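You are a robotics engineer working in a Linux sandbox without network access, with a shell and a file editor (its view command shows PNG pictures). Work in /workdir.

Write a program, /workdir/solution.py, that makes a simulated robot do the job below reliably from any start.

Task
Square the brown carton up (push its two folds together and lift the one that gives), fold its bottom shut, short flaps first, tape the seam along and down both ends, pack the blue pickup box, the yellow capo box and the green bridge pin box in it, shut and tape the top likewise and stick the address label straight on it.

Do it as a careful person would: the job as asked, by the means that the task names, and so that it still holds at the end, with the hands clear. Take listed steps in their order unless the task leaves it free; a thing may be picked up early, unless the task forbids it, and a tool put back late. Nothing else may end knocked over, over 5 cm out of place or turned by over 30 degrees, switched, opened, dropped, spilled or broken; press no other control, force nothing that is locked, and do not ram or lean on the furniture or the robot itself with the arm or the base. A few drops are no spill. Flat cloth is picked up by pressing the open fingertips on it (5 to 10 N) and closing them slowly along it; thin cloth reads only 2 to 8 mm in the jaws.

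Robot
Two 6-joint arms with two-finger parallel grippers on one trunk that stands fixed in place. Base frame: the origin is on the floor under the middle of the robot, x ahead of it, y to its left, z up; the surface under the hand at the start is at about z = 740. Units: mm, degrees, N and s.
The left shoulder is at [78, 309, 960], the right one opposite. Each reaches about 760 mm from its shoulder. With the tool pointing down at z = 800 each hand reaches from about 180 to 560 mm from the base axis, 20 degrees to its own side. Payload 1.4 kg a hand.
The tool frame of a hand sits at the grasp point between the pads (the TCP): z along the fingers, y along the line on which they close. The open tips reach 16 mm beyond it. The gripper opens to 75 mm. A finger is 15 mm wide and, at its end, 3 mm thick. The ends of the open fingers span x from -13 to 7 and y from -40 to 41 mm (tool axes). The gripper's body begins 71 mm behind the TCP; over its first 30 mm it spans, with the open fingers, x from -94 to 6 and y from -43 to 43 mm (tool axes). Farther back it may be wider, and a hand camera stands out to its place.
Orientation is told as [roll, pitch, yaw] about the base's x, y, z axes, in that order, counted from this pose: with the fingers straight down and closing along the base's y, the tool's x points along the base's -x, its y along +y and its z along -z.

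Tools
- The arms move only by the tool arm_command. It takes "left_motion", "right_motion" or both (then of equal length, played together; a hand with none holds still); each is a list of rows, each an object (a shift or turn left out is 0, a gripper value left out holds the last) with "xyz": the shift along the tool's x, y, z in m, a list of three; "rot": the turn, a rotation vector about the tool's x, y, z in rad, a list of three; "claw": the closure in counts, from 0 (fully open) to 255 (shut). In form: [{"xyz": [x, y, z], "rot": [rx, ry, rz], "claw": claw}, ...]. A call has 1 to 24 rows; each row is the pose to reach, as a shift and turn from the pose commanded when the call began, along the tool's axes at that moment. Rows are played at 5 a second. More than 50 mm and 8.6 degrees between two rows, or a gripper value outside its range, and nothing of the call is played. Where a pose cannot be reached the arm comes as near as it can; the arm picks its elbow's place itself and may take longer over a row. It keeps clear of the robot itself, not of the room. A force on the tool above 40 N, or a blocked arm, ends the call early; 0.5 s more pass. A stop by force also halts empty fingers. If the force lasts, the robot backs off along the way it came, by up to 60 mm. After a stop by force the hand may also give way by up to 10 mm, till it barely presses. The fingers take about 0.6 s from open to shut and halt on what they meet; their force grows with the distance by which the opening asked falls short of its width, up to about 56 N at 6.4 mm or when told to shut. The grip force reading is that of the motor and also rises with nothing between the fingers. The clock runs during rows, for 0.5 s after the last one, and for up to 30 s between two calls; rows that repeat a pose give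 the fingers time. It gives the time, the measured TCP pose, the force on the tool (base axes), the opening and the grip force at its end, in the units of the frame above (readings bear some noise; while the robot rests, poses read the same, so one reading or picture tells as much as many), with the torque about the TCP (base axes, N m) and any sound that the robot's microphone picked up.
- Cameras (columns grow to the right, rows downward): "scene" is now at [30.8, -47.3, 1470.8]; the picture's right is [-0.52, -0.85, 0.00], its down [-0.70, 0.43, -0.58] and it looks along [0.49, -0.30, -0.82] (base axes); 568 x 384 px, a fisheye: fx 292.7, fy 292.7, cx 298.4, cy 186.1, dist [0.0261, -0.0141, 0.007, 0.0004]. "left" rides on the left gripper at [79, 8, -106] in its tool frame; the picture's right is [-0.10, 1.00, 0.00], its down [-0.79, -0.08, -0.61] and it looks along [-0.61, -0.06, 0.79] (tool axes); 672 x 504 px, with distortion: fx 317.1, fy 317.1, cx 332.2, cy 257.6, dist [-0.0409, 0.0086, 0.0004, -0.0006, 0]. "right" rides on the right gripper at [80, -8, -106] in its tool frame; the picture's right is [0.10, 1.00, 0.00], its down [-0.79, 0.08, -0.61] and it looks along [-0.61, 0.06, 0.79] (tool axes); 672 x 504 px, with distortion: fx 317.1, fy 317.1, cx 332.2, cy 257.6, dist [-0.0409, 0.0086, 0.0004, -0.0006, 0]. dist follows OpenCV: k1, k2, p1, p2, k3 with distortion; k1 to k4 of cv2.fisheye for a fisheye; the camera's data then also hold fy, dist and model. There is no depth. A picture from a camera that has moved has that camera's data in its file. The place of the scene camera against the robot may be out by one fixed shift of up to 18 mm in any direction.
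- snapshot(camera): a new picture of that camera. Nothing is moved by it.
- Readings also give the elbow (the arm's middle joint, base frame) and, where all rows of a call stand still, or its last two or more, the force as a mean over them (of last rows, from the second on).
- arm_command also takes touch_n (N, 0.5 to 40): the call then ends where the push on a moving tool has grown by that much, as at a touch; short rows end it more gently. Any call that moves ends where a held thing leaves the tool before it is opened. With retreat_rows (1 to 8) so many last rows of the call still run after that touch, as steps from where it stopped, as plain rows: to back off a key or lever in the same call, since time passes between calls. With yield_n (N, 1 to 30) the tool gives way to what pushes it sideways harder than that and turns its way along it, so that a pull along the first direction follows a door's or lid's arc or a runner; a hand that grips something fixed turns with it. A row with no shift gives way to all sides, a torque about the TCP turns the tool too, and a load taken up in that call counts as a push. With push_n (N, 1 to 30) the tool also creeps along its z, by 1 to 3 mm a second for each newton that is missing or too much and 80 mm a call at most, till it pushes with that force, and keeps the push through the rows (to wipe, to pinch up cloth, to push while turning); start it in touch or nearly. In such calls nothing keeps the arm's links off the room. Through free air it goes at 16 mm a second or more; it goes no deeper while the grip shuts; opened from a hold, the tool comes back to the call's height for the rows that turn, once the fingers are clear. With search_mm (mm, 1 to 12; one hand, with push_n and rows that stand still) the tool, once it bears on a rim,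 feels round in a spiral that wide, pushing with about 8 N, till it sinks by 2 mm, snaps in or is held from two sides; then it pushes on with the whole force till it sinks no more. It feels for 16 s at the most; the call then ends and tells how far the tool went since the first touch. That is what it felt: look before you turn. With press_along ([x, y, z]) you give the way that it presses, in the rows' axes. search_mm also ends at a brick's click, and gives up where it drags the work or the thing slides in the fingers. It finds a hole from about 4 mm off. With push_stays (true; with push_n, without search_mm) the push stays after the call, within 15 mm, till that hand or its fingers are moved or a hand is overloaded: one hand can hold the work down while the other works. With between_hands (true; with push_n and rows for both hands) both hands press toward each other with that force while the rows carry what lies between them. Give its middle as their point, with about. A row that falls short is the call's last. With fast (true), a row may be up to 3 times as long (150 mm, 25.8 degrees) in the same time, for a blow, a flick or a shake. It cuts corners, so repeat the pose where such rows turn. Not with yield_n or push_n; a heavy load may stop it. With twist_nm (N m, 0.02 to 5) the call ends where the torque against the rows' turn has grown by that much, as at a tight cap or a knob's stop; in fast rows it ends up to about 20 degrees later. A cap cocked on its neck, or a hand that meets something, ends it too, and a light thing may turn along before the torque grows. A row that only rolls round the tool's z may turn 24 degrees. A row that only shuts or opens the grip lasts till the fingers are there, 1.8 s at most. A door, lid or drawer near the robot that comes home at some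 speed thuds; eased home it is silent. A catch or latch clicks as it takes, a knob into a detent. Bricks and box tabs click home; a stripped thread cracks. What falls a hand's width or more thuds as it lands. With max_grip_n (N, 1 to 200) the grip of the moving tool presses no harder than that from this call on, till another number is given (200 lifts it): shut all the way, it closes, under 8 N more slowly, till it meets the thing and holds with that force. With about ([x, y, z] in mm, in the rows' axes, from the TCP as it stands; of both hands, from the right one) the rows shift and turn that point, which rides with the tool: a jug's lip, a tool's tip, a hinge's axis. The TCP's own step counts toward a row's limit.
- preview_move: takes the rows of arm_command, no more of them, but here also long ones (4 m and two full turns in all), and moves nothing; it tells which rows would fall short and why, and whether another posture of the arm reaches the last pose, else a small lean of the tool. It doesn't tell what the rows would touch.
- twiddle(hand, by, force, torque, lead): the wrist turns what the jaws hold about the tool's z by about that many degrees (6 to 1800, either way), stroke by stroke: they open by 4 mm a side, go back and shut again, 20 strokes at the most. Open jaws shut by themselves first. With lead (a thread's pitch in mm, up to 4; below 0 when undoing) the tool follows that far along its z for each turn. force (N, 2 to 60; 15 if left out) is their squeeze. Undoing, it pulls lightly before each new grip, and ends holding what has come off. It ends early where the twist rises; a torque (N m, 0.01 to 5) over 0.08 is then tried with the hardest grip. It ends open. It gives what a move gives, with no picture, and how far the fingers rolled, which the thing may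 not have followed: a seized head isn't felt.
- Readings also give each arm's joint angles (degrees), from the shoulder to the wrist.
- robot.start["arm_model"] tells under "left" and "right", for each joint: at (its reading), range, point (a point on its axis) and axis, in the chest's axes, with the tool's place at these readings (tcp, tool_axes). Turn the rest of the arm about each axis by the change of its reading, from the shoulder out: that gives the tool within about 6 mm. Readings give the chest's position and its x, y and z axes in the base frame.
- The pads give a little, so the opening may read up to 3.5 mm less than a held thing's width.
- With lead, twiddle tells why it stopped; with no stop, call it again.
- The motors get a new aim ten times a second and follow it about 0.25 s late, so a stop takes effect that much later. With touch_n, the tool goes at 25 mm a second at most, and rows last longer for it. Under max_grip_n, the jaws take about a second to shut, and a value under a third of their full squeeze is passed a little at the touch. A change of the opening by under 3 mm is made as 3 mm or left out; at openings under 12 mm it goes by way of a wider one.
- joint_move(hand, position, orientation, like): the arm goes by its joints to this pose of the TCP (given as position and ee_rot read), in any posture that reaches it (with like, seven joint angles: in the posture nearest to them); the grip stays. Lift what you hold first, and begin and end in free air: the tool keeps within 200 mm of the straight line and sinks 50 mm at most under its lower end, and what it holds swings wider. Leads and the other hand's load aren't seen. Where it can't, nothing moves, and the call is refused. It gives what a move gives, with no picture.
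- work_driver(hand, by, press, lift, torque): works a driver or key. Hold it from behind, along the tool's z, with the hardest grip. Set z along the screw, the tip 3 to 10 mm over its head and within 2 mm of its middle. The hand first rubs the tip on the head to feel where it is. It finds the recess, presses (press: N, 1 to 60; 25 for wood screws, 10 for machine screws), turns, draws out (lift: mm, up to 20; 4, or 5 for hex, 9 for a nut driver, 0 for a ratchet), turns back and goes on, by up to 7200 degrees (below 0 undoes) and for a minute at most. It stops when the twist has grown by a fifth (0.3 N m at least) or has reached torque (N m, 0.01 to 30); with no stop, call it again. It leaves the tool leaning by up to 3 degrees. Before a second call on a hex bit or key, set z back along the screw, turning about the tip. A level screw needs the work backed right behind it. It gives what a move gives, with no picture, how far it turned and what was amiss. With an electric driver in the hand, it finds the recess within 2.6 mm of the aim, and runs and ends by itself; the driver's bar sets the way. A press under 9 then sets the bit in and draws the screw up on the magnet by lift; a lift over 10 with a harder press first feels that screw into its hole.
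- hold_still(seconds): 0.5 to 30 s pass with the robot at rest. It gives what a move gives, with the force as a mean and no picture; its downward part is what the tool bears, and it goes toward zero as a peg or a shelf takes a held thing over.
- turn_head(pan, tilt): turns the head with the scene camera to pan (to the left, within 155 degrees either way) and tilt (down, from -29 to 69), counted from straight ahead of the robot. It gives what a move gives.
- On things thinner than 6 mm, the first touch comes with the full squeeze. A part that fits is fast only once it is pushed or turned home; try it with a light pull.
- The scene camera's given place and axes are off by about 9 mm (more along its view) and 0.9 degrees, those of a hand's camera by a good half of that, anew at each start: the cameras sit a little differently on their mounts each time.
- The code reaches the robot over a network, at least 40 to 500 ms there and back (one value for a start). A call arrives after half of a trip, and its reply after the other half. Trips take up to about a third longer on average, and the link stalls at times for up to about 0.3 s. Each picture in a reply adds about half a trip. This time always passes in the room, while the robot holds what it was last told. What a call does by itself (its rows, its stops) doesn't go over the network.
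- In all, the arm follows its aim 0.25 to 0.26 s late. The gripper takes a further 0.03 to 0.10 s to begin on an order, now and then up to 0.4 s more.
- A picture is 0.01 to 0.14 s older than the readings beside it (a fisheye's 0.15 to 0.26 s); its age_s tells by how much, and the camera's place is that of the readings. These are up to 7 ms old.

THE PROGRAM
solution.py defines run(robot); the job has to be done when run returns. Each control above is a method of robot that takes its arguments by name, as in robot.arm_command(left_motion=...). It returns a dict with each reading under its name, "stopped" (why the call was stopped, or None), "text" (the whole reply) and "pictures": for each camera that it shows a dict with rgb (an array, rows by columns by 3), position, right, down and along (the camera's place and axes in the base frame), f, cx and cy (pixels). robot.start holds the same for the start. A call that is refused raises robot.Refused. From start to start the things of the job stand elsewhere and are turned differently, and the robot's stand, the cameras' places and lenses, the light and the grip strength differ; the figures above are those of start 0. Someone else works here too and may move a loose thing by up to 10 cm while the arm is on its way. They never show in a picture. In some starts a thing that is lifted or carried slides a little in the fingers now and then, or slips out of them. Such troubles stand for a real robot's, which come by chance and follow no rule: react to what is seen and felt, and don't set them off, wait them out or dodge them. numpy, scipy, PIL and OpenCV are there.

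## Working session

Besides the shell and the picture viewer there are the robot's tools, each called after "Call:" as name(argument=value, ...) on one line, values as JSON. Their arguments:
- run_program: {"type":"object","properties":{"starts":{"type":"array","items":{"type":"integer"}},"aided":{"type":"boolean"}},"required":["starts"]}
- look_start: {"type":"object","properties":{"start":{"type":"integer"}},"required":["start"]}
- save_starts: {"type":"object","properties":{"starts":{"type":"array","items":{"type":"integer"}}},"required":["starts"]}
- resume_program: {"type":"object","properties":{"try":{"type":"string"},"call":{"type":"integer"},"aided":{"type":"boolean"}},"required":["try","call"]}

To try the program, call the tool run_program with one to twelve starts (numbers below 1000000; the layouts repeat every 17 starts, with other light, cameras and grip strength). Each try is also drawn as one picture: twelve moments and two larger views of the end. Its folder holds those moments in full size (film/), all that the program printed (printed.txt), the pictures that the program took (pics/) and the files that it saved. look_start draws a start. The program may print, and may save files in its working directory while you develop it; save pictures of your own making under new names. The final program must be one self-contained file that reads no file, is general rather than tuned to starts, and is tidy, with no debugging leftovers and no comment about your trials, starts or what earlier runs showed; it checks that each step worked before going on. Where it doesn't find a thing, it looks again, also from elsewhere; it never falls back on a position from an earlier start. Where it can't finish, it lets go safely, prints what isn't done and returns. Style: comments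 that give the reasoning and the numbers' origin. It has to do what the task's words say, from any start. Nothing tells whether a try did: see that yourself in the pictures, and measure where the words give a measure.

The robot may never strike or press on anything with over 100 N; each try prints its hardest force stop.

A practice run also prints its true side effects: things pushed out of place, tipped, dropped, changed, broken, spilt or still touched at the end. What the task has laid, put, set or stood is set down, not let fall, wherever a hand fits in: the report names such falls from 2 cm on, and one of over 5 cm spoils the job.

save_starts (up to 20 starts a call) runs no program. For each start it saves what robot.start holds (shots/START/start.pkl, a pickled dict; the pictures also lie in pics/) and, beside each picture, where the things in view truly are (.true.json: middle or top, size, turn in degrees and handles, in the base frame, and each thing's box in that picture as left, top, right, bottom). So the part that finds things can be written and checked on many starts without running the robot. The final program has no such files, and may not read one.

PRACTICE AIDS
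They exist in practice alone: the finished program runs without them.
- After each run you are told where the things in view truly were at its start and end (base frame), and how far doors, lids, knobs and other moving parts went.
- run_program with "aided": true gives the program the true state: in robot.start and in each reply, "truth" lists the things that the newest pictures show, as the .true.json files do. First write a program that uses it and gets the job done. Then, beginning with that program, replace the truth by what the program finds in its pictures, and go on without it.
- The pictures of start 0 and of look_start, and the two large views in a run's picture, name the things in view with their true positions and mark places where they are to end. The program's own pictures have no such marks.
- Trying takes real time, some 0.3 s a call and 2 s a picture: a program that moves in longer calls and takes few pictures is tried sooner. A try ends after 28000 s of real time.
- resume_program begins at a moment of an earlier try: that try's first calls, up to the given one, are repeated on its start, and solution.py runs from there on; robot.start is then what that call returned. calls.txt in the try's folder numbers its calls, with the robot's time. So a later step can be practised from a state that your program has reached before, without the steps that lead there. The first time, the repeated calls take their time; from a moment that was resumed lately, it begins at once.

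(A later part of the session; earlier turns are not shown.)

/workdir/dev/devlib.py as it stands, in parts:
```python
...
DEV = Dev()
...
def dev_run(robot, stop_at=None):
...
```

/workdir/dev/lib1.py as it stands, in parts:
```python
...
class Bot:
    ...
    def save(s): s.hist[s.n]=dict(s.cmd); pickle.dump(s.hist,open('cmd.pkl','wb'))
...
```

```bash
cd /workdir; sed -n 1,215p src/f_carton.py
```

```text
# ------------------------------------------------------ work on the carton

# Where the carton stands for each kind of work: the ys and yaws for Bench.spot. Elsewhere a wrist comes
# to its limit, or an arm too near the other one.
FOR_SHORT_FLAPS = (-180, -165, -130), (-88, -88, -86)
FOR_LONG_FLAPS = (-260, -235, -210), (-104, -100, -94)
FOR_PACKING = (-225, -225, -215), (-82, -82, -82)
FOR_TAPE = (-270, -220, -180), (-64, -56, -50)
SLANTS = (22, 15, 8, 0, -8)


def pinching(arm, flap, end, slant, along, depth, back=0):
    """The pose at which a hand holds a long flap: coming from its own side, slanted to the flap's edge."""
    inward, u = -end * flap.R[:, 1], flap.R[:, 0] * arm.side * np.sign(flap.R[1, 0])
    return Pose(flap.p - (along + 10 * back) * u + (depth - FLAP / 2 - back * (depth + 22)) * inward,
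                axes(cosd(slant) * u + sind(slant) * inward, cosd(slant) * inward - sind(slant) * u))


def by_corner(arm, carton, side, angle, force, back, slant):
    """The pose at which a hand holds an upper long flap by its corner, and presses down 64 mm inside the wall."""
    end, wall = carton.upper_end, carton.wall(side)
    pose = pinching(arm, carton.flap(side, end, angle), end, slant, LONG / 2 - 14 + 42 * back, 12)
    return pose.pushing(-force * Z, pose.p + (64 - (pose.p - wall.p) @ wall.R[:, 2]) * wall.R[:, 2])


class Folder(Bench):
    """The steps that square, turn and fold the carton."""

    @property
    def weight(self):
        """Of the carton with what is in it (N)."""
        return 1.0 + 1.3 * len(self.packed)

    def square_up(self, higher):
        """Pushes the folds together, lifts the right one, and bends it far over: a crease gives back 50 degrees.

        The flat carton lies 2 degrees off dead centre, which leaves the push a lever of 3 mm. Half a millimetre
        of that is lost for each one by which a finger misses the hinge in the middle of a fold's thickness.
        So both hands lean, and poke the hinges with one corner of a fingertip, while the fingers' heel on the
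        table sets its height. As the right fold opens, its layers make a notch in which that corner stays.
        """
        body, left, right = self.body, self.left, self.right
        level = rot_z(yaw_of(self.carton.R))
        u, flat = level[:, 0], self.carton.square < 4.5
        start, deeper = (2, 0) if flat else (min(self.carton.square, 80), 7)    # once open, it yields to any push

        def at(angle):
            """The carton on its way up; it is pushed to the right to make room for the left hand."""
            return Carton(np.r_[self.carton.p[:2], TABLE + CARD] + np.interp(angle, (88, 92), (0, 85)) * u, level, angle)

        def jaws(roll, R):
            """The opening of the right jaws that brings the upper fingertip to the height of the hinge."""
            return flat * ((CARD + WIDE * sind(2) + higher) / (sind(roll) * R[2, 2]) - 6)

        def hold(angle, force, y, roll, R):
            out, up = (np.interp(angle, (70, 88), span) for span in ((0, 4), (0, 25)))
            spot = at(angle).at(-LONG / 2 - out, y, up)
            down = np.interp(angle, (55, 70), (7, 0)) * (force > 0)     # planted on the table, it stands firm
            return poking(spot, u, R @ rpy(-np.interp(angle, (88, 92), (roll, 57)), 0, 0)).pushing(force * u - down * Z, spot)

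        def lead(angle, force, y, roll, R):
            spot = at(angle).at(LONG / 2 + WIDE * cosd(angle) + deeper, y, WIDE * sind(angle) - deeper)
            along = unit(at(angle).at(-LONG / 2, y) - spot) - np.interp(angle, (100, 150), (0, 1)) * Z
            down = np.interp(angle, (2, 4, 20, 50), (2.5, 0, 0, 2)) * (force > 0)
            tilt = rpy(np.interp(angle, (20, 60), (roll if flat else 18, 3)), 0, 0)
            spot = spot - force * u     # between them, the links give a millimetre for each newton
            return poking(spot, -u, R @ tilt, jaws(roll, R)).pushing(force * unit(along) - down * Z, spot)

        def ways(y):
            """The ease of the worse hand, and each hand's way to push, so far from the middle of the folds."""
            found = {}
            for arm, pose, stages in ((left, hold, ((46, 20, 88), (92, 6, 92))), (right, lead, ((46, 8, 46), (88, 5, 88), (92, 5, 92), (135, 8, 135)))):
                shape, options = self.shape(arm, 9 * (arm is right)), []
                # Yawed outward and pitched forward, a fingertip leads with its near corner, which is the lower one.
                for roll, pitch, yaw in itertools.product((28, 33, 38, 43), (0, 8, 16, 24), (8, 18, 28, 38)):
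                    way = (y, roll, level @ rot_z(90 - arm.side * yaw) @ rot_y(-pitch))
                    stations = [(pose(start, 0, *way).shifted(8 * arm.side * u + 25 * Z), near[2]), (pose(start, 20, *way), near[2])]
                    stations += [(pose(angle, force, *way), near[state]) for angle, force, state in stages]
                    options.append((pitch / 100 + yaw / 150 + abs(roll - 40) / 50, shape, stations, way))
                found[arm] = easiest(options)
                DEV.chose(f'push the {arm.name} fold', found[arm][0], 0)  #dev
            return min(found[left][0], found[right][0]), {arm: way for arm, (_, way) in found.items()}

        near, room, best = {a: self.around(at(a)) for a in (2, 46, 88, 92, 135)}, -np.inf, None
        for y in (0, -25, 25, -42, 42):
            if room < 0.4:
                room, best = max((room, best), ways(y), key=lambda found: found[0])
        if room < -0.5:
            raise Unreachable("no way to push the folds")

        def both(angle, force):
            return {left: hold(angle, force, *best[left]), right: lead(angle, force, *best[right])}

        def beside(up):
            return {arm: pose.shifted((5 + deeper) * arm.side * u + up * Z) for arm, pose in both(start, 0).items()}

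        def push(*steps):
            """Goes through (angle, force) steps, each but the first with the number of rows that it takes.

            Tells by how much the hands have come nearer to each other than they were meant to.
            """
            rows = [both(*row) for a, b in zip(steps, steps[1:]) for row in np.linspace(a[:2], b[:2], b[2] + 1)[1:]]
            body.play({arm: [row[arm] for row in rows] for arm in body.arms})
            ahead = sum((arm.goal.p - arm.pose.p) @ u * arm.side for arm in body.arms)
            DEV.note('   ', steps[-1], 'ahead', round(ahead, 1), *[I(arm.pose.p - arm.goal.p) for arm in body.arms], right.width)  #dev
            if ahead > 35:
                raise Trouble("a finger has slipped off its fold")
            return ahead

        self.approach(lambda: beside(25), {left: 0, right: jaws(*best[right][1:])})
        self.expected = at(92).folded(85)
        body.move(beside(4), speed=30)
        body.settle(left, right, within=2)
        body.move({left: beside(-2)[left].pushing(-5 * Z), right: beside(-2)[right].pushing(-2 * Z * flat)}, speed=15)
        DEV.note('    landed', *[(arm.pose.p - arm.goal.p - 2 * Z).round(1) for arm in body.arms], right.width)  #dev
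        if flat:
            most = min(22, *(10 * MOST_LEAD / arm.lead(pose) for arm, pose in both(2, 10).items()))     # what the softer arm can give
            # Pressed on the table, the right fingers would stick and then leap; so they skim up to their fold.
            skimming = both(2, 0)[right].shifted((right.pose.p[2] + 0.5 - both(2, 0)[right].p[2]) * Z)
            body.move({right: [skimming.shifted(out * u) for out in (5, -5)]}, speed=10)
            push((2, 3), (2, 9, 5), (2, 9, 2))
            shut = push((2, 9), (4, 10, 3), (11, 11, 5), (11, 11, 1))
            DEV.opening(self, push, most)  #dev
            push((11, 11), (13, most, 6), (14, most, 4), (22, 14, 4))
            if push((22, 14), (36, 10, 5), (36, 10, 2)) < shut - 8:     # open so far, it is 16 mm shorter
                push((36, 10), (4, 8, 10), (2, 0, 4))
                raise Trouble("the carton does not open")
            push((36, 10), (54, 6, 6), (88, 3, 12), (88, 3, 2))
        else:
            push((start, 1), (start, np.interp(start, (10, 50), (11, 5)), 5), (max(start, 54), 5, 14), (88, 3, 12), (88, 3, 2))
        body.settle(left, within=6)     # on the table, the fingertip would jam as it pushes on
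        DEV.peek(self, 88)  #dev
        push((88, 3), (92, 3, 9), (120, 4, 10), (133, 4, 7), (133, 5, 3))
        DEV.peek(self, 137)  #dev
        push((133, 5), (129, 3, 4), (92, 0, 10))
        body.move({left: left.goal.shifted(-25 * u + 15 * Z), right: right.goal.shifted(40 * u + 10 * Z)}, speed=60)

    # ---------------------------------------------------------------- turning

    def sliding(self, goal):
        """The ease of a slide to the goal, and a function that gives a hand's pose at a gap from the carton."""
        sense, way = np.sign(turn_of(goal.R @ self.carton.R.T)[2]), self.carton.way_to(goal, 12)
        near = [(carton, self.around(carton)) for carton in way[::2]]

        def press(arm, carton, gap, lean, aside, follow, spin):
            wall = carton.wall(arm.name)
            spot = wall.at(z=-CARD / 2) + wall.R[:, :2] @ (-np.round(wall.R[2, :2]) * (wall.half[:2] - 32))
            spot = spot + 32 * sense * arm.side * np.cross(Z, carton.R[:, 0])       # off the middle, to turn it
            u = rot_z(aside) @ (follow * carton.R[:, 0] + (1 - follow) * way[6].R[:, 0])
            return touching(spot, wall.R[:, 2], leaning(-arm.side * u, lean, np.cross(u, Z)) @ rot_z(spin)).shifted(-gap * wall.R[:, 2])

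        eases, hows = {}, {}
        for arm in self.body.arms:
            shape = self.shape(arm, 0)
            eases[arm], hows[arm] = easiest([
                (abs(how[0] - 32) / 60 + abs(how[1]) / 100 + (1 - how[2]) / 10 + abs(how[3]) / 200, shape,
                 [(press(arm, carton, 15, *how), around) for carton, around in (near[-1], near[0])] +
                 [(press(arm, carton, 0, *how), around) for carton, around in near[::-1]], how)
                for how in itertools.product((26, 32, 40, 50, 62), range(-45, 61, 15), (1, 0.5, 0), (0, 45, -45))])
            DEV.chose('slide the carton', eases[arm], 0)  #dev
        return min(eases.values()), lambda arm, carton, gap: press(arm, carton, gap, *hows[arm])

    def slide(self, goal, least=-0.5):
        """Moves the carton over the table between the fingertips, low down, where they don't skew it."""
        body, (found, press) = self.body, self.sliding(goal)
        if found < least:
            raise Unreachable("no way to slide the carton")
        self.approach(lambda: {arm: press(arm, self.carton, 15) for arm in body.arms}, dict.fromkeys(body.arms, 0))
        self.expected = goal = self.carton.set_down(goal.middle, goal.R)
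        way = self.carton.way_to(goal, 8 + int(off_place(self.carton, goal) / 12))
        body.move({arm: press(arm, way[0], -5) for arm in body.arms}, speed=30)
        body.play({arm: [press(arm, carton, -5).pushing(1.5 * self.weight * carton.wall(arm.name).R[:, 2])
                         for carton in way[:1] * 2 + way + way[-1:]] for arm in body.arms})
        body.move({arm: press(arm, goal, 15) for arm in body.arms}, speed=40)

    def nudge(self, goal):
        """Pushes the carton toward the goal with one fingertip. Its weight rests about 85 mm from its middle, so a push beside that turns it."""
        def spot_on(carton, side, along, up):
            wall = carton.wall(side)
            level = unit(np.cross(Z, wall.R[:, 2]))
            return wall.at(z=-CARD / 2) + sum(t * (abs(u @ wall.R) @ wall.half - 18) * u for t, u in ((along, level), (up, Z))), wall.R[:, 2]

        def pushed(by, *where):
            """The carton at five stages of a push that is so long."""
            way = [self.carton]
            for _ in range(4):
                spot, inward = spot_on(way[-1], *where)
                lever = np.cross(spot - way[-1].middle, inward)[2] / 85
                step = by / 4 / (1 + lever ** 2)
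                way.append(way[-1].set_down(way[-1].middle + step * inward, rot_z(np.degrees(step * lever / 85)) @ way[-1].R))
            return way

        def press(carton, gap, where, heading, lean, spin):
            spot, inward = spot_on(carton, *where)
            toward = rot_z(heading) @ spot_on(self.carton, *where)[1]
            return touching(spot, inward, leaning(toward, lean, toward) @ rot_z(spin)).shifted(-gap * inward)

        options, things = [], self.things()
        shapes = {arm: self.shape(arm, 0) for arm in self.body.arms}
        for by, *where in itertools.product((15, 35, 70), Carton.SIDES, (-1, -0.5, 0, 0.5, 1), (-1, 0)):
            way = pushed(by, *where) if abs(self.carton.wall(where[0]).R[2, 2]) < 0.5 else [self.carton]
            gain = sum(sign * (np.linalg.norm(carton.middle - goal.middle) + 2 * abs(yaw_of(carton.R) - yaw_of(goal.R)))
                       for sign, carton in ((1, way[0]), (-1, way[-1])))
            if gain > 5 + by / 12 and room_between(way[-1].blocks(), things) > min(5, room_between(way[0].blocks(), things)):
                near = [(carton, gap, self.around(carton)) for carton, gap in ((way[0], 15), (way[-1], 0))]
                for how in itertools.product(range(-100, 101, 20), (25, 40, 55, 70), (0, 90, -90, 180)):
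                    stations = [(press(carton, gap, where, *how), around) for carton, gap, around in near]
                    options += [(2 - gain / 50 + abs(how[0]) / 200 + abs(how[2]) / 600 + self.failed_grasps.count((arm.name, where[0], how[2])),
                                 shape, stations, (arm, by, where, how)) for arm, shape in shapes.items()]
        arm, by, where, how = best_of(options, "move the carton")
        self.failed_grasps.append((arm.name, where[0], how[2]))      # until it has come off
        self.approach(lambda: {arm: press(self.carton, 15, where, *how)}, {arm: 0})
        way = pushed(by, *where)
```

```bash
cd /workdir; python3 - <<'E'
from PIL import Image
import os
d='runs/131_start197/pics/'
fs=['082_scene','091_scene','125_scene','092_left','093_right','126_left','127_right','129_left','133_right']
W=Image.new('RGB',(3*600,3*430))
for i,f in enumerate(fs):
    im=Image.open(d+f+'.png').convert('RGB'); im.thumbnail((600,430)); W.paste(im,((i%3)*600,(i//3)*430))
W.save('tmp/v197.png')
E
ls runs/131_start197/film; cat dev/b.py | head -60
```

```text
00_0s.png
01_17s.png
02_40s.png
03_70s.png
04_114s.png
05_139s.png
06_164s.png
07_208s.png
08_283s.png
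09_425s.png
10_530s.png
11_612s.png
# b.py [run call] [< experiment] : build solution.py from src/*.py + dev hooks + the experiment on stdin (default: the whole job)
import sys,pickle,glob,base64
lib=''.join(open(f).read() for f in sorted(glob.glob('/workdir/src/*.py')))+open('/workdir/dev/devlib.py').read()
if len(sys.argv)>2:
    h=pickle.load(open(glob.glob(f'/workdir/runs/{sys.argv[1]}/states.pkl')[0],'rb')); n=int(sys.argv[2])
    lib=lib.replace('RESUME = None',f'RESUME = ({n}, {base64.b64encode(h[n][1])!r})')
exp='' if sys.stdin.isatty() else sys.stdin.read()
open('/workdir/solution.py','w').write(lib+(exp or 'def run(robot): dev_run(robot)\n'))
```

View /workdir/tmp/v197.png

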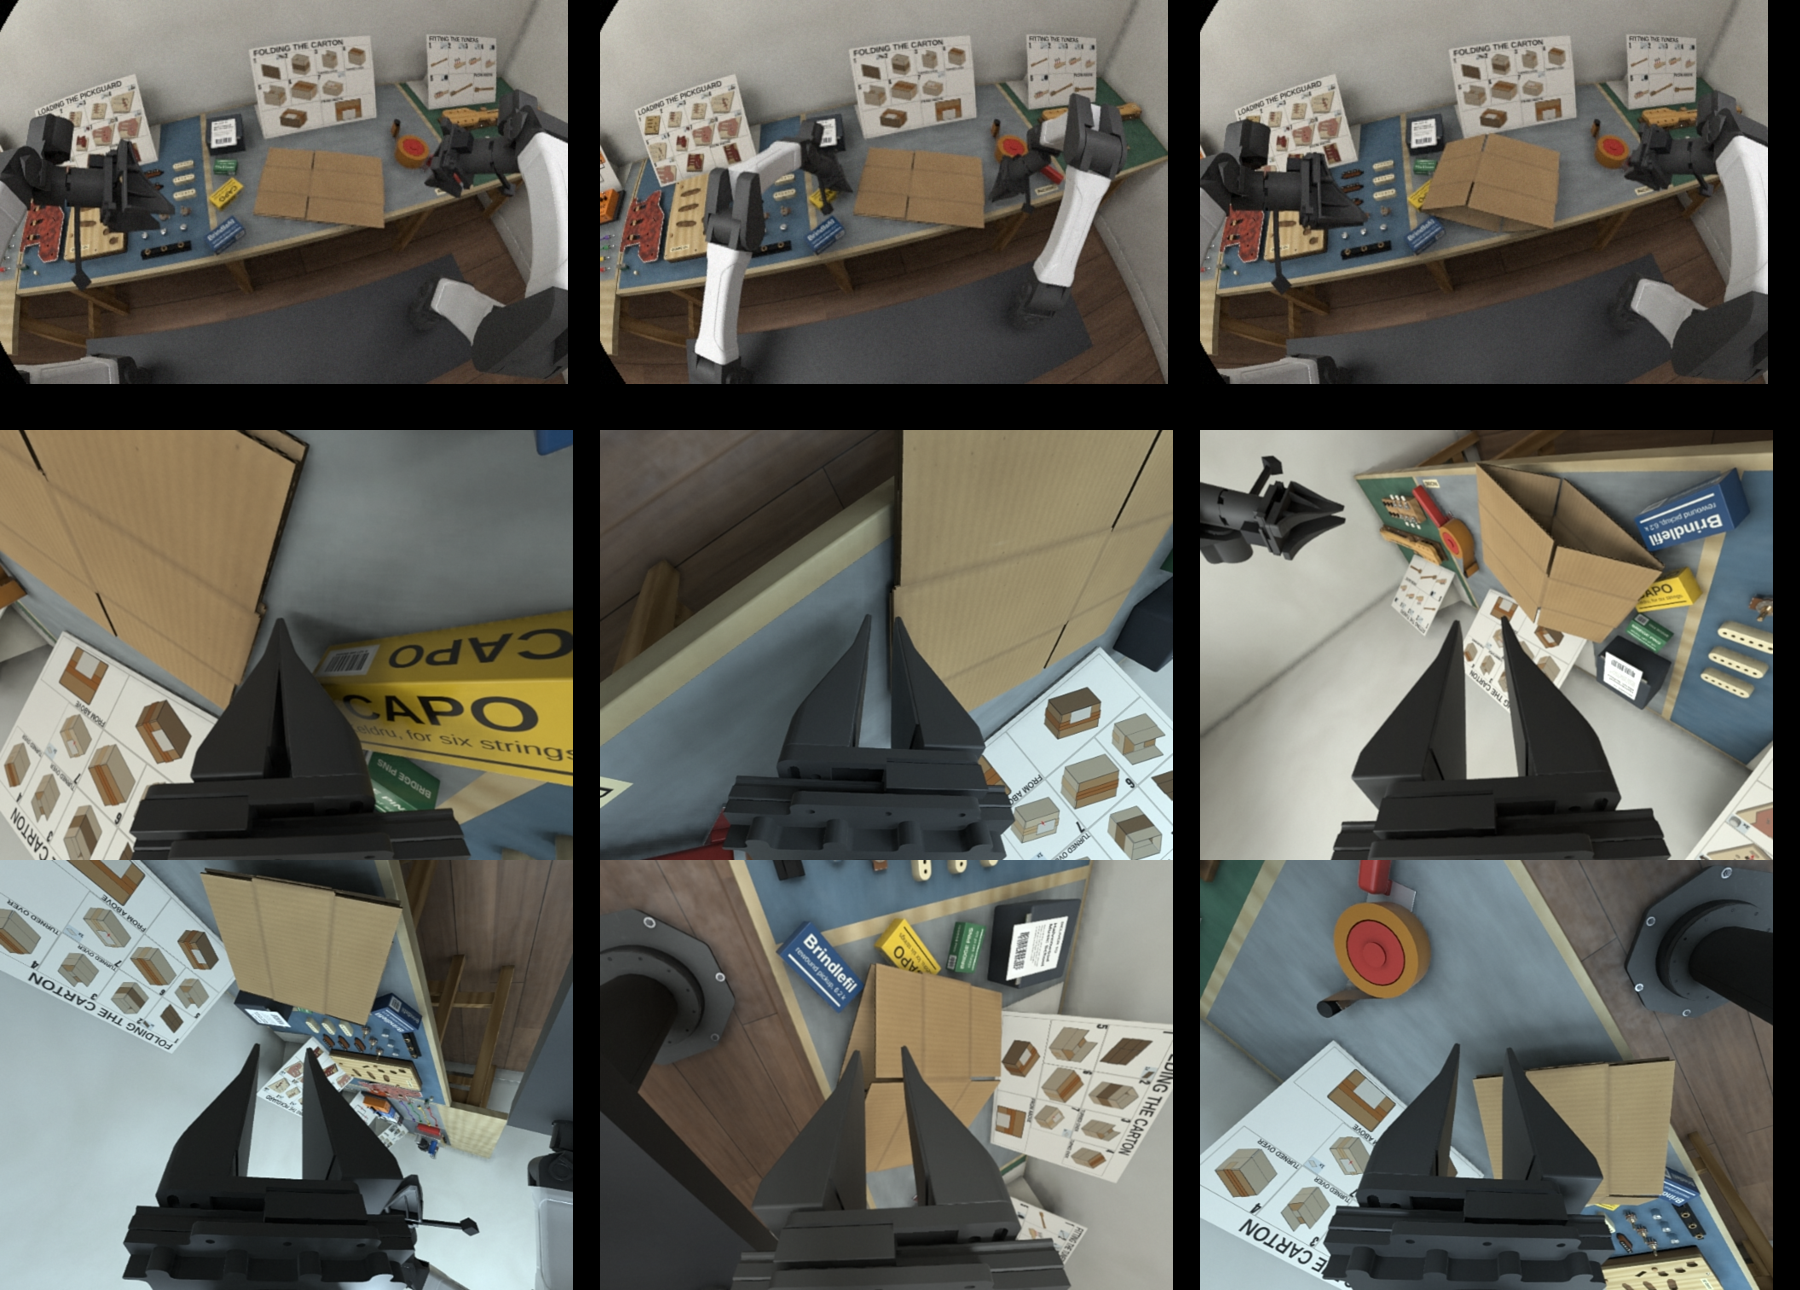

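```bash
cd /workdir; export OMP_NUM_THREADS=1 OPENBLAS_NUM_THREADS=1; cat dev/devlib.py | cut -c1-220; python3 dev/b.py <<'E'
def run(robot):
    DEV.stop_at = lambda job, name: name.startswith('turn') or DEV.n > 125
    dev_run(robot)
E
```

```text
from scipy.optimize import least_squares
def force_at(self, point):
    """The force that the tool exerts at a point, from how far the joints lag behind their command."""
    idle = self.wind_up(self.pose, self.q)
    lag = self.solve(self.told.p, self.told.R) - self.q - JOINT_STICK * self.heading - self.trim - idle
    per_newton = np.column_stack([self.wind_up(self.pose.pushing(axis, point), self.q) - idle for axis in np.eye(3)])
    return np.linalg.lstsq(per_newton / JOINT_STICK[:, None], lag / JOINT_STICK, rcond=None)[0]

Arm.force_at = force_at


import os, time, warnings, base64, traceback
warnings.simplefilter('ignore')
np.set_printoptions(precision=1, suppress=True, linewidth=200)
def I(v): return '[' + ' '.join(f'{x:.0f}' for x in np.round(v) + 0) + ']'
def brief(m, flaps=True):
    return f"{I(m.middle)} y{yaw_of(m.R):.0f} r{m.roll} sq{m.square:.0f} " + ' '.join(f"{k[0][0].upper()}{'BT'[k[1] > 0]}{v:.0f}" for k, v in m.flaps.items() if abs(v) > 2.5 and flaps)
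class Dev:
    """development hooks: logging, state saving for resume"""
    def __init__(s):
        s.f = open('log.txt', 'w', buffering=1) if os.path.exists('.link') else None
        s.tr = open('trace.txt', 'w', buffering=1) if s.f else None
        s.n = 0; s.truth = {}; s.states = {}; s.t0 = time.time(); s.gauge = None; s.job = None; s.seen = None; s.stop_at = None; s.aided = False; s.want = False
    def note(s, *a): print(*a, file=s.f)
    def hook(s, robot):
        dev = s
        class Proxy:
            start = robot.start; Refused = robot.Refused
            def __getattr__(p, name):
                def g(**kw):
                    dev.n += 1; r = getattr(robot, name)(**kw); dev.eat(r); return r
                return g
        s.eat(robot.start); return Proxy()
    def eat(s, r):
        for t in r.get('truth') or []: s.truth[t['name']] = dict(t, n=s.n); s.aided = True
    def moved(s, b, paths):
        r = b.reply
        if s.f: print(s.n, *[f"{a.name[0]} tip {I(a.goal.p + TIP * a.goal.R[:, 2])} err {I(a.pose.p + TIP * a.pose.R[:, 2] - a.goal.p - TIP * a.goal.R[:, 2])} {a.pose.apart(a.goal)[1]:.0f}d want {I(a.goal.force)} F {I(a.
        if r['stopped']: s.note(s.n, 'STOP', r['stopped'][:110])
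        extra = [l for l in r['text'].split('\n') if any(w in l for w in ('thud', 'short', 'clear of', 'snap', 'leant'))]
        if extra: s.note(s.n, 'TEXT', extra)
    def pack(s, job):
        b = job.body; robot, reply = b.robot, b.reply; b.robot = None; b.reply = {k: v for k, v in reply.items() if k not in ('pictures', 'truth')}
        try: return dumps(dict(job=job, gauge=s.gauge, seen=s.seen))
        finally: b.robot, b.reply = robot, reply
    def step(s, job, name):
        s.note(f'== {s.n} {name} #{job.tries[name]} ({time.time() - s.t0:.0f} s)')
        job.tries[name] -= 1; s.states[s.n] = (name, s.pack(job)); job.tries[name] += 1
        if s.f: pickle.dump(s.states, open('states.pkl', 'wb'))
        if s.stop_at and s.stop_at(job, name): raise SystemExit
    def looked(s, b, cam, r):
        c = r['pictures'][cam]; k = 1 if cam == 'scene' else -1
        cv2.imwrite(f'v{s.n:04d}{cam[0]}.jpg', c['rgb'][::k, ::k, ::-1], [1, 90])
        d = dict(c); d['rgb'] = cv2.imencode('.png', c['rgb'])[1]
        pickle.dump(dict(n=s.n, cam=cam, pic=d, truth=r.get('truth'), state=s.pack(s.job)), open(f'q{s.n:04d}.pkl', 'wb'))
    def chose(s, what, e, score):
        if e == -np.inf: return s.note('choose', what, 'NONE')
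        shape, st, ans = s.best; txt = ''
        if e < 0.3:
            k = int(np.argmin([ease(shape, [x]) for x in st])); txt = f'station {k}/{len(st)} ' + why(st[k][1], shape, st[k][0])
        s.note('choose', what, round(e, 2), [x for x in ans if np.isscalar(x)] if isinstance(ans, tuple) else ans, txt)
    def surveyed(s, job, error):
        s.note('survey dz', error[2].round(1), 'front', job.front, 'border', job.border, 'leaflet', I(job.leaflet.p), 'gun', job.gun and I(job.gun.p), 'label', job.label and I(job.label.p), list(job.boxes))
        if not s.aided: return
        pairs = [(b.p, s.truth[k]['centre']) for k, b in job.boxes.items() if k in s.truth] + [(job.carton.wall('front').p, s.truth['brown carton']['centre'])]
        if job.gun and 'red tape gun' in s.truth: pairs.append((job.gun.p + job.gun.R @ [-141.5, 50.3, 1], s.truth['red tape gun']['centre']))
        a, t = np.array(pairs, float).transpose(1, 0, 2); a0, t0 = a.mean(0), t.mean(0); a, t = a - a0, t - t0
        R = rot_z(atan2d((t[:, 0] * a[:, 1] - t[:, 1] * a[:, 0]).sum(), (t[:, :2] * a[:, :2]).sum())); s.gauge = (R, (a0 - R @ t0) * [1, 1, 0])
        s.note('gauge', (a0 - t0).round(1), round(yaw_of(R), 2), 'res', abs(a - t @ R.T).max(0).round(1))
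    def at(s, p): return s.gauge[0] @ np.array(p, float) + s.gauge[1]
    def true_carton(s, like):
        """the carton as the truth has it, in the calibration's frame"""
        fresh = {k[13:]: t for k, t in s.truth.items() if k.startswith('brown carton') and t['n'] >= s.n - 2}
        if len(fresh) < 3: return None
        old = s.seen or like
        a = next((t['now'] if k != 'back wall' else 180 - t['now'] for k, t in fresh.items() if k.endswith('wall')), old.square)
        flaps = {**old.flaps, **{(k.split()[0], 1 if 'top' in k else -1): t['now'] for k, t in fresh.items() if k.endswith('flap')}}
        def res(x, R):
            m = Carton(x[:3], turn(x[3:]) @ R, a, flaps)
            r = [(m.wall(k.split()[0] if k else 'front') if not k.endswith('flap') else m.flap(k.split()[0], 1 if 'top' in k else -1)).p - s.at(t['centre']) for k, t in fresh.items() if k != 'inside']
            return np.r_[np.ravel(r), x[3:] * 1e-3]
        f, R = min(((least_squares(res, np.r_[c.p, 0, 0, 0], args=(c.R,)), c.R) for c in (like, old)), key=lambda r: r[0].cost)
        m = s.seen = Carton(f.x[:3], turn(f.x[3:]) @ R, a, flaps); m.fresh = [k for k in fresh if k.endswith('flap')]; return m
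    def watched(s, job, what, arm=None):
        if arm: return s.note('     ', s.n, what, *[f'{a.name[0]} err {I(a.pose.p - a.goal.p)} F {I(a.force_at(a.pose.p + TIP * a.pose.R[:, 2]))}' for a in job.body.arms if a is arm or a.goal.force.any()])
        c = job.carton; txt = ''
        if s.gauge:
            def off(name, p):
                t = s.truth.get(name); return I(p - s.at(t['centre'])) if t and t['n'] >= s.n - 2 else None
            if what in ('watch', 'close'):
                m = s.true_carton(c)
                if m:
                    bad = [f"{k[0][0].upper()}{'BT'[k[1] > 0]}{v:.0f}" for k, v in m.flaps.items() if abs(v - c.flaps[k]) > 5 and f"{k[0]} {'top' if k[1] > 0 else 'bottom'} flap" in m.fresh]
                    txt = f'| err {I(c.middle - m.middle)} {I(turn_of(c.R @ m.R.T))} sq{c.square - m.square:.0f} ' + ('TRUE ' + ' '.join(bad) if bad else '')
            elif what == 'gun': txt = f"gun err {off('red tape gun', job.gun.p + job.gun.R @ [-141.5, 50.3, 1])}"
            elif what == 'label': txt = f"label err {off('address label', job.label.p)}"
            elif what in job.boxes or what in job.packed:
                t = s.truth.get(what); txt = f'err {off(what, {**job.boxes, **job.contents()}[what].p)}'
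                if what in job.packed and t: txt += f" in carton {I((s.at(t['centre']) - c.middle) @ c.R)} yaw {t['yaw'] - yaw_of(c.R):.0f} tilt {t['tilt']} age {s.n - t['n']}"
        s.note('  ', s.n, what, brief(c) if what in ('watch', 'close') else '', txt)
    def peek(s, job, what):
        if not (s.f and s.aided and s.peeking): return
        job.body.look('scene'); w = [t['now'] if 'back' not in k else 180 - t['now'] for k, t in s.truth.items() if k.startswith('brown carton') and k.endswith('wall') and 'now' in t and t['n'] == s.n]
        s.note('      peek', s.n, what, w[:1], *[I(a.force_at(a.pose.p + TIP * a.pose.R[:, 2])) for a in job.body.arms])
    peeking = False
    def opening(s, job, push, most): pass
    def rolled(s, job, step):
        R = job.right; e = (R.pose.p + R.pose.R @ job.held.p - R.goal.p - R.goal.R @ job.held.p); w = job.carton.way
        s.note('     ', s.n, 'roll', I(step), 'err', I([e @ w, e @ np.cross(w, Z), e[2]]), 'w', R.width, 'L', I(job.left.pose.p - job.left.goal.p), len(job.body.heard))
    def in_hand(s, job, what):
        job.glance(job.right) if what != 'label' else job.glance(job.left, job.right)
        t = s.truth.get('red tape gun'); R = job.right.pose
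        if what == 'label' or not s.gauge or not t or t['n'] < s.n - 1: return s.note('  ', s.n, 'in hand', what, s.truth.get('address label') if what == 'label' else '')
        G = Pose(R.p + R.R @ job.held.p, R.R @ job.held.R)
        s.note('  ', s.n, 'in hand', what, 'centre', I((s.at(t['centre']) - G.p) @ G.R - [-141.5, 50.3, 1]), 'handle', I((s.at(t['handles'][0]) - G.p) @ G.R - [-235, 32, 1]), 'tilt', t['tilt'], round(np.degrees(np.arccos
def dumps(o):
    import io
    class P(pickle.Pickler):
        def reducer_override(p, x):
            if type(x).__name__ in ('Job', 'Body', 'Arm', 'Pose', 'Block', 'Carton'): return dict, (), None, None, iter([('__class', type(x).__name__), *x.__dict__.items()])
            return NotImplemented
    f = io.BytesIO(); P(f).dump(o); return f.getvalue()
def loads(b):
    done = {}
    def conv(x):
        if id(x) in done: return done[id(x)]
        if isinstance(x, dict) and '__class' in x:
            o = done[id(x)] = object.__new__(globals()[x['__class']]); o.__dict__.update(dict(eases={}, stuck=None, smoothed=False, failed_grasps=[], dead_ends=[], blind_spots=[], failures=collections.Counter(), hopeless
        if type(x) is dict: return {k: conv(v) for k, v in x.items()}
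        if type(x) is collections.defaultdict: return collections.defaultdict(list, {k: conv(v) for k, v in x.items()})
        if type(x) in (list, tuple): return type(x)(map(conv, x))
        return x
    raw = pickle.loads(b); return conv(raw)
def why(obs,shape,pose):
    points, radii, room = shape.spheres(pose)
    gap = obs.gaps(points)-radii-shape.want
    b,k=np.unravel_index(gap.argmin(),gap.shape)
    o=f'room {shape.arm.room(pose):.0f} q{I(shape.arm.joints_for(pose))} gap {gap.min():.0f} to {b} {I(obs.p[b])} by {I(shape.balls[k]) if k<len(shape.balls) else k-len(shape.balls)}'
    told=shape.spheres(pose,True)[0]; deck=(obs.gaps(told,slice(1,2))[0]-np.where(radii==LENS,28,13)-radii).min()
    if deck<5: o+=f' deck {deck:.0f}'
    if obs.other:
        for t in (False,True):
            p,_,room=shape.spheres(pose,t); m,r,its=obs.other[t]; d=cdist(p,m)-r-radii[:,None]-np.maximum(room[:,None],its)
            o+=f' other{int(t)} {d.min():.0f}'
    return o
def overlay(scale=2, most=3, pad=25):
    """crops of the last fit: green = matched, red = not; big = rim"""
    outlines, own, ok, sd = DEV.fitted; ims = []; k = 0; order = np.argsort([-len(o.block) for o in outlines])[:most]
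    for i, o in enumerate(outlines):
        good = ok[k:k + len(o.block)]; k += len(o.block)
        if i not in order: continue
        lo = np.maximum(o.pixels.min(0) - pad, 0).astype(int); hi = (o.pixels.max(0) + pad).astype(int)
        im = o.view.rgb[lo[1]:hi[1], lo[0]:hi[0]]; s = min(440 / im.shape[1], 330 / im.shape[0]); im = cv2.resize(im, None, fx=s, fy=s, interpolation=cv2.INTER_CUBIC)
        for p, g, r in zip((o.pixels - lo + .5) * s - .5, good, o.rim): cv2.circle(im, tuple((p * 16).astype(int)), 24 if r else 10, (0, 255, 0) if g else (255, 0, 0), -1, cv2.LINE_AA, 4)
        if o.view.arm: im = im[::-1, ::-1]
        t = np.zeros((330, 440, 3), np.uint8); t[:im.shape[0], :im.shape[1]] = im[:330, :440]; ims.append(t)
    return np.hstack(ims + [np.zeros((330, 440, 3), np.uint8)] * (most - len(ims)))[..., ::-1]
RESUME = None
DEV = Dev()
def dev_job(robot):
    robot = DEV.hook(robot)
    if RESUME:
        d = loads(base64.b64decode(RESUME[1])); job = DEV.job = d['job']; DEV.n, DEV.gauge, DEV.seen = RESUME[0], d['gauge'], d['seen']
        job.body.robot = robot; job.body.take(robot.start)
    else:
        job = DEV.job = Job(robot); job.survey()
    return job
def dev_run(robot, stop_at=None):
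    DEV.stop_at = stop_at
    try:
        job = dev_job(robot); left = job.work(); DEV.note('END', left, DEV.n, round(time.time() - DEV.t0), 'clock', job.body.reply['clock']); print('END', left)
        t = DEV.truth.get('address label')
        if t and DEV.gauge: DEV.note('label', I((DEV.at(t['centre']) - job.carton.middle) @ job.carton.R), 'yaw', t['yaw'] - yaw_of(job.carton.R), t['tilt'], t['size'])
    except SystemExit: DEV.note('END stop')
    except Exception: DEV.note('END crash', traceback.format_exc()); print('crash')
```

Call:
run_program(starts=[197], aided=true)

```text
start 197: the program ran to its end; ended at 1814 s after 996 calls; force stops 0; side effects: none; picture: runs/132_start197/film.png
truly, at the start (base frame, mm): brown carton middle [533.0, -158.0, 742.0], turned -113.0 degrees; blue pickup box middle [406.0, 75.0, 758.0], turned -62.0 degrees; brown carton inside top [492.0, -140.0, 818.0], turned -113.0 degrees; yellow capo box middle [536.0, 53.0, 754.0], turned 124.0 degrees; green bridge pin box middle [639.0, 43.0, 753.0], turned 71.0 degrees; address label middle [728.0, 29.0, 815.0], turned -95.0 degrees; knurled brass nut middle [406.0, 300.0, 756.0], turned -90.0 degrees; brown carton back bottom flap middle [393.0, -261.0, 751.0], turned to 0.0 degrees (shut 90.0, open 0.0); chrome dome knob middle [460.0, 310.0, 749.0], turned -90.0 degrees; knurled brass nut middle [406.0, 250.0, 756.0], turned -90.0 degrees; nut rail middle [406.0, 250.0, 747.0], turned -90.0 degrees; brown carton front bottom flap middle [451.0, -123.0, 742.0], turned to 0.0 degrees (shut 90.0, open 0.0); chrome dome knob middle [460.0, 250.0, 749.0], turned -90.0 degrees; new potentiometer middle [513.0, 317.0, 758.0], turned -90.0 degrees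; brown carton left bottom flap middle [469.0, -92.0, 748.0], turned to 0.0 degrees (shut 90.0, open 0.0); knurled brass nut middle [406.0, 200.0, 756.0], turned -90.0 degrees
truly, at the end (base frame, mm): brown carton middle [536.0, -123.0, 792.0], turned -49.0 degrees; address label middle [487.0, -175.0, 845.0], turned -138.0 degrees; brown carton back top flap middle [454.0, -205.0, 843.0], turned to 90.1 degrees (shut 90.0, open 0.0); brown carton back wall middle [425.0, -230.0, 792.0], turned to 92.5 degrees (shut 90.0, open 0.0); brown carton right top flap middle [529.0, -233.0, 839.0], turned to 90.0 degrees (shut 90.0, open 0.0); brown carton left top flap middle [433.0, -120.0, 838.0], turned to 92.2 degrees (shut 90.0, open 0.0); knurled brass nut middle [406.0, 200.0, 756.0], turned -90.0 degrees; brown carton front top flap middle [508.0, -149.0, 843.0], turned to 90.3 degrees (shut 90.0, open 0.0); knurled brass nut middle [406.0, 250.0, 756.0], turned -90.0 degrees; brown carton back bottom flap middle [454.0, -205.0, 742.0], turned to 90.0 degrees (shut 90.0, open 0.0); nut rail middle [406.0, 250.0, 747.0], turned -90.0 degrees; brown carton right wall middle [555.0, -261.0, 792.0], turned to 87.5 degrees (shut 90.0, open 0.0); chrome dome knob middle [460.0, 190.0, 749.0], turned -90.0 degrees; brown carton left wall middle [407.0, -93.0, 792.0], turned to 87.5 degrees (shut 90.0, open 0.0); knurled brass nut middle [406.0, 300.0, 756.0], turned -90.0 degrees; chrome dome knob middle [460.0, 250.0, 749.0], turned -90.0 degrees
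truly, parts that move: brown carton back bottom flap turns from 90 (shut) to 0 (open) degrees: 0 at the start, -14.5 to 90.3 on the way, 90 at the end; brown carton front bottom flap turns from 90 (shut) to 0 (open) degrees: 0 at the start, -1.3 to 90.3 on the way, 89.9 at the end; brown carton left bottom flap turns from 90 (shut) to 0 (open) degrees: 0 at the start, 0 to 165.3 on the way, 89.7 at the end; brown carton left wall turns from 90 (shut) to 0 (open) degrees: 2 at the start, 2 to 135 on the way, 87.5 at the end; brown carton right bottom flap turns from 90 (shut) to 0 (open) degrees: -0 at the start, -0 to 163.9 on the way, 89.7 at the end; brown carton back wall turns from 90 (shut) to 0 (open) degrees: 178 at the start, 45 to 178 on the way, 92.5 at the end; brown carton back top flap turns from 90 (shut) to 0 (open) degrees: 0 at the start, 0 to 90.3 on the way, 90.1 at the end; brown carton front top flap turns from 90 (shut) to 0 (open) degrees: 0 at the start, -11.3 to 90.4 on the way, 90.3 at the end
the blue pickup box is not where it was; letting go and looking again
END None
```

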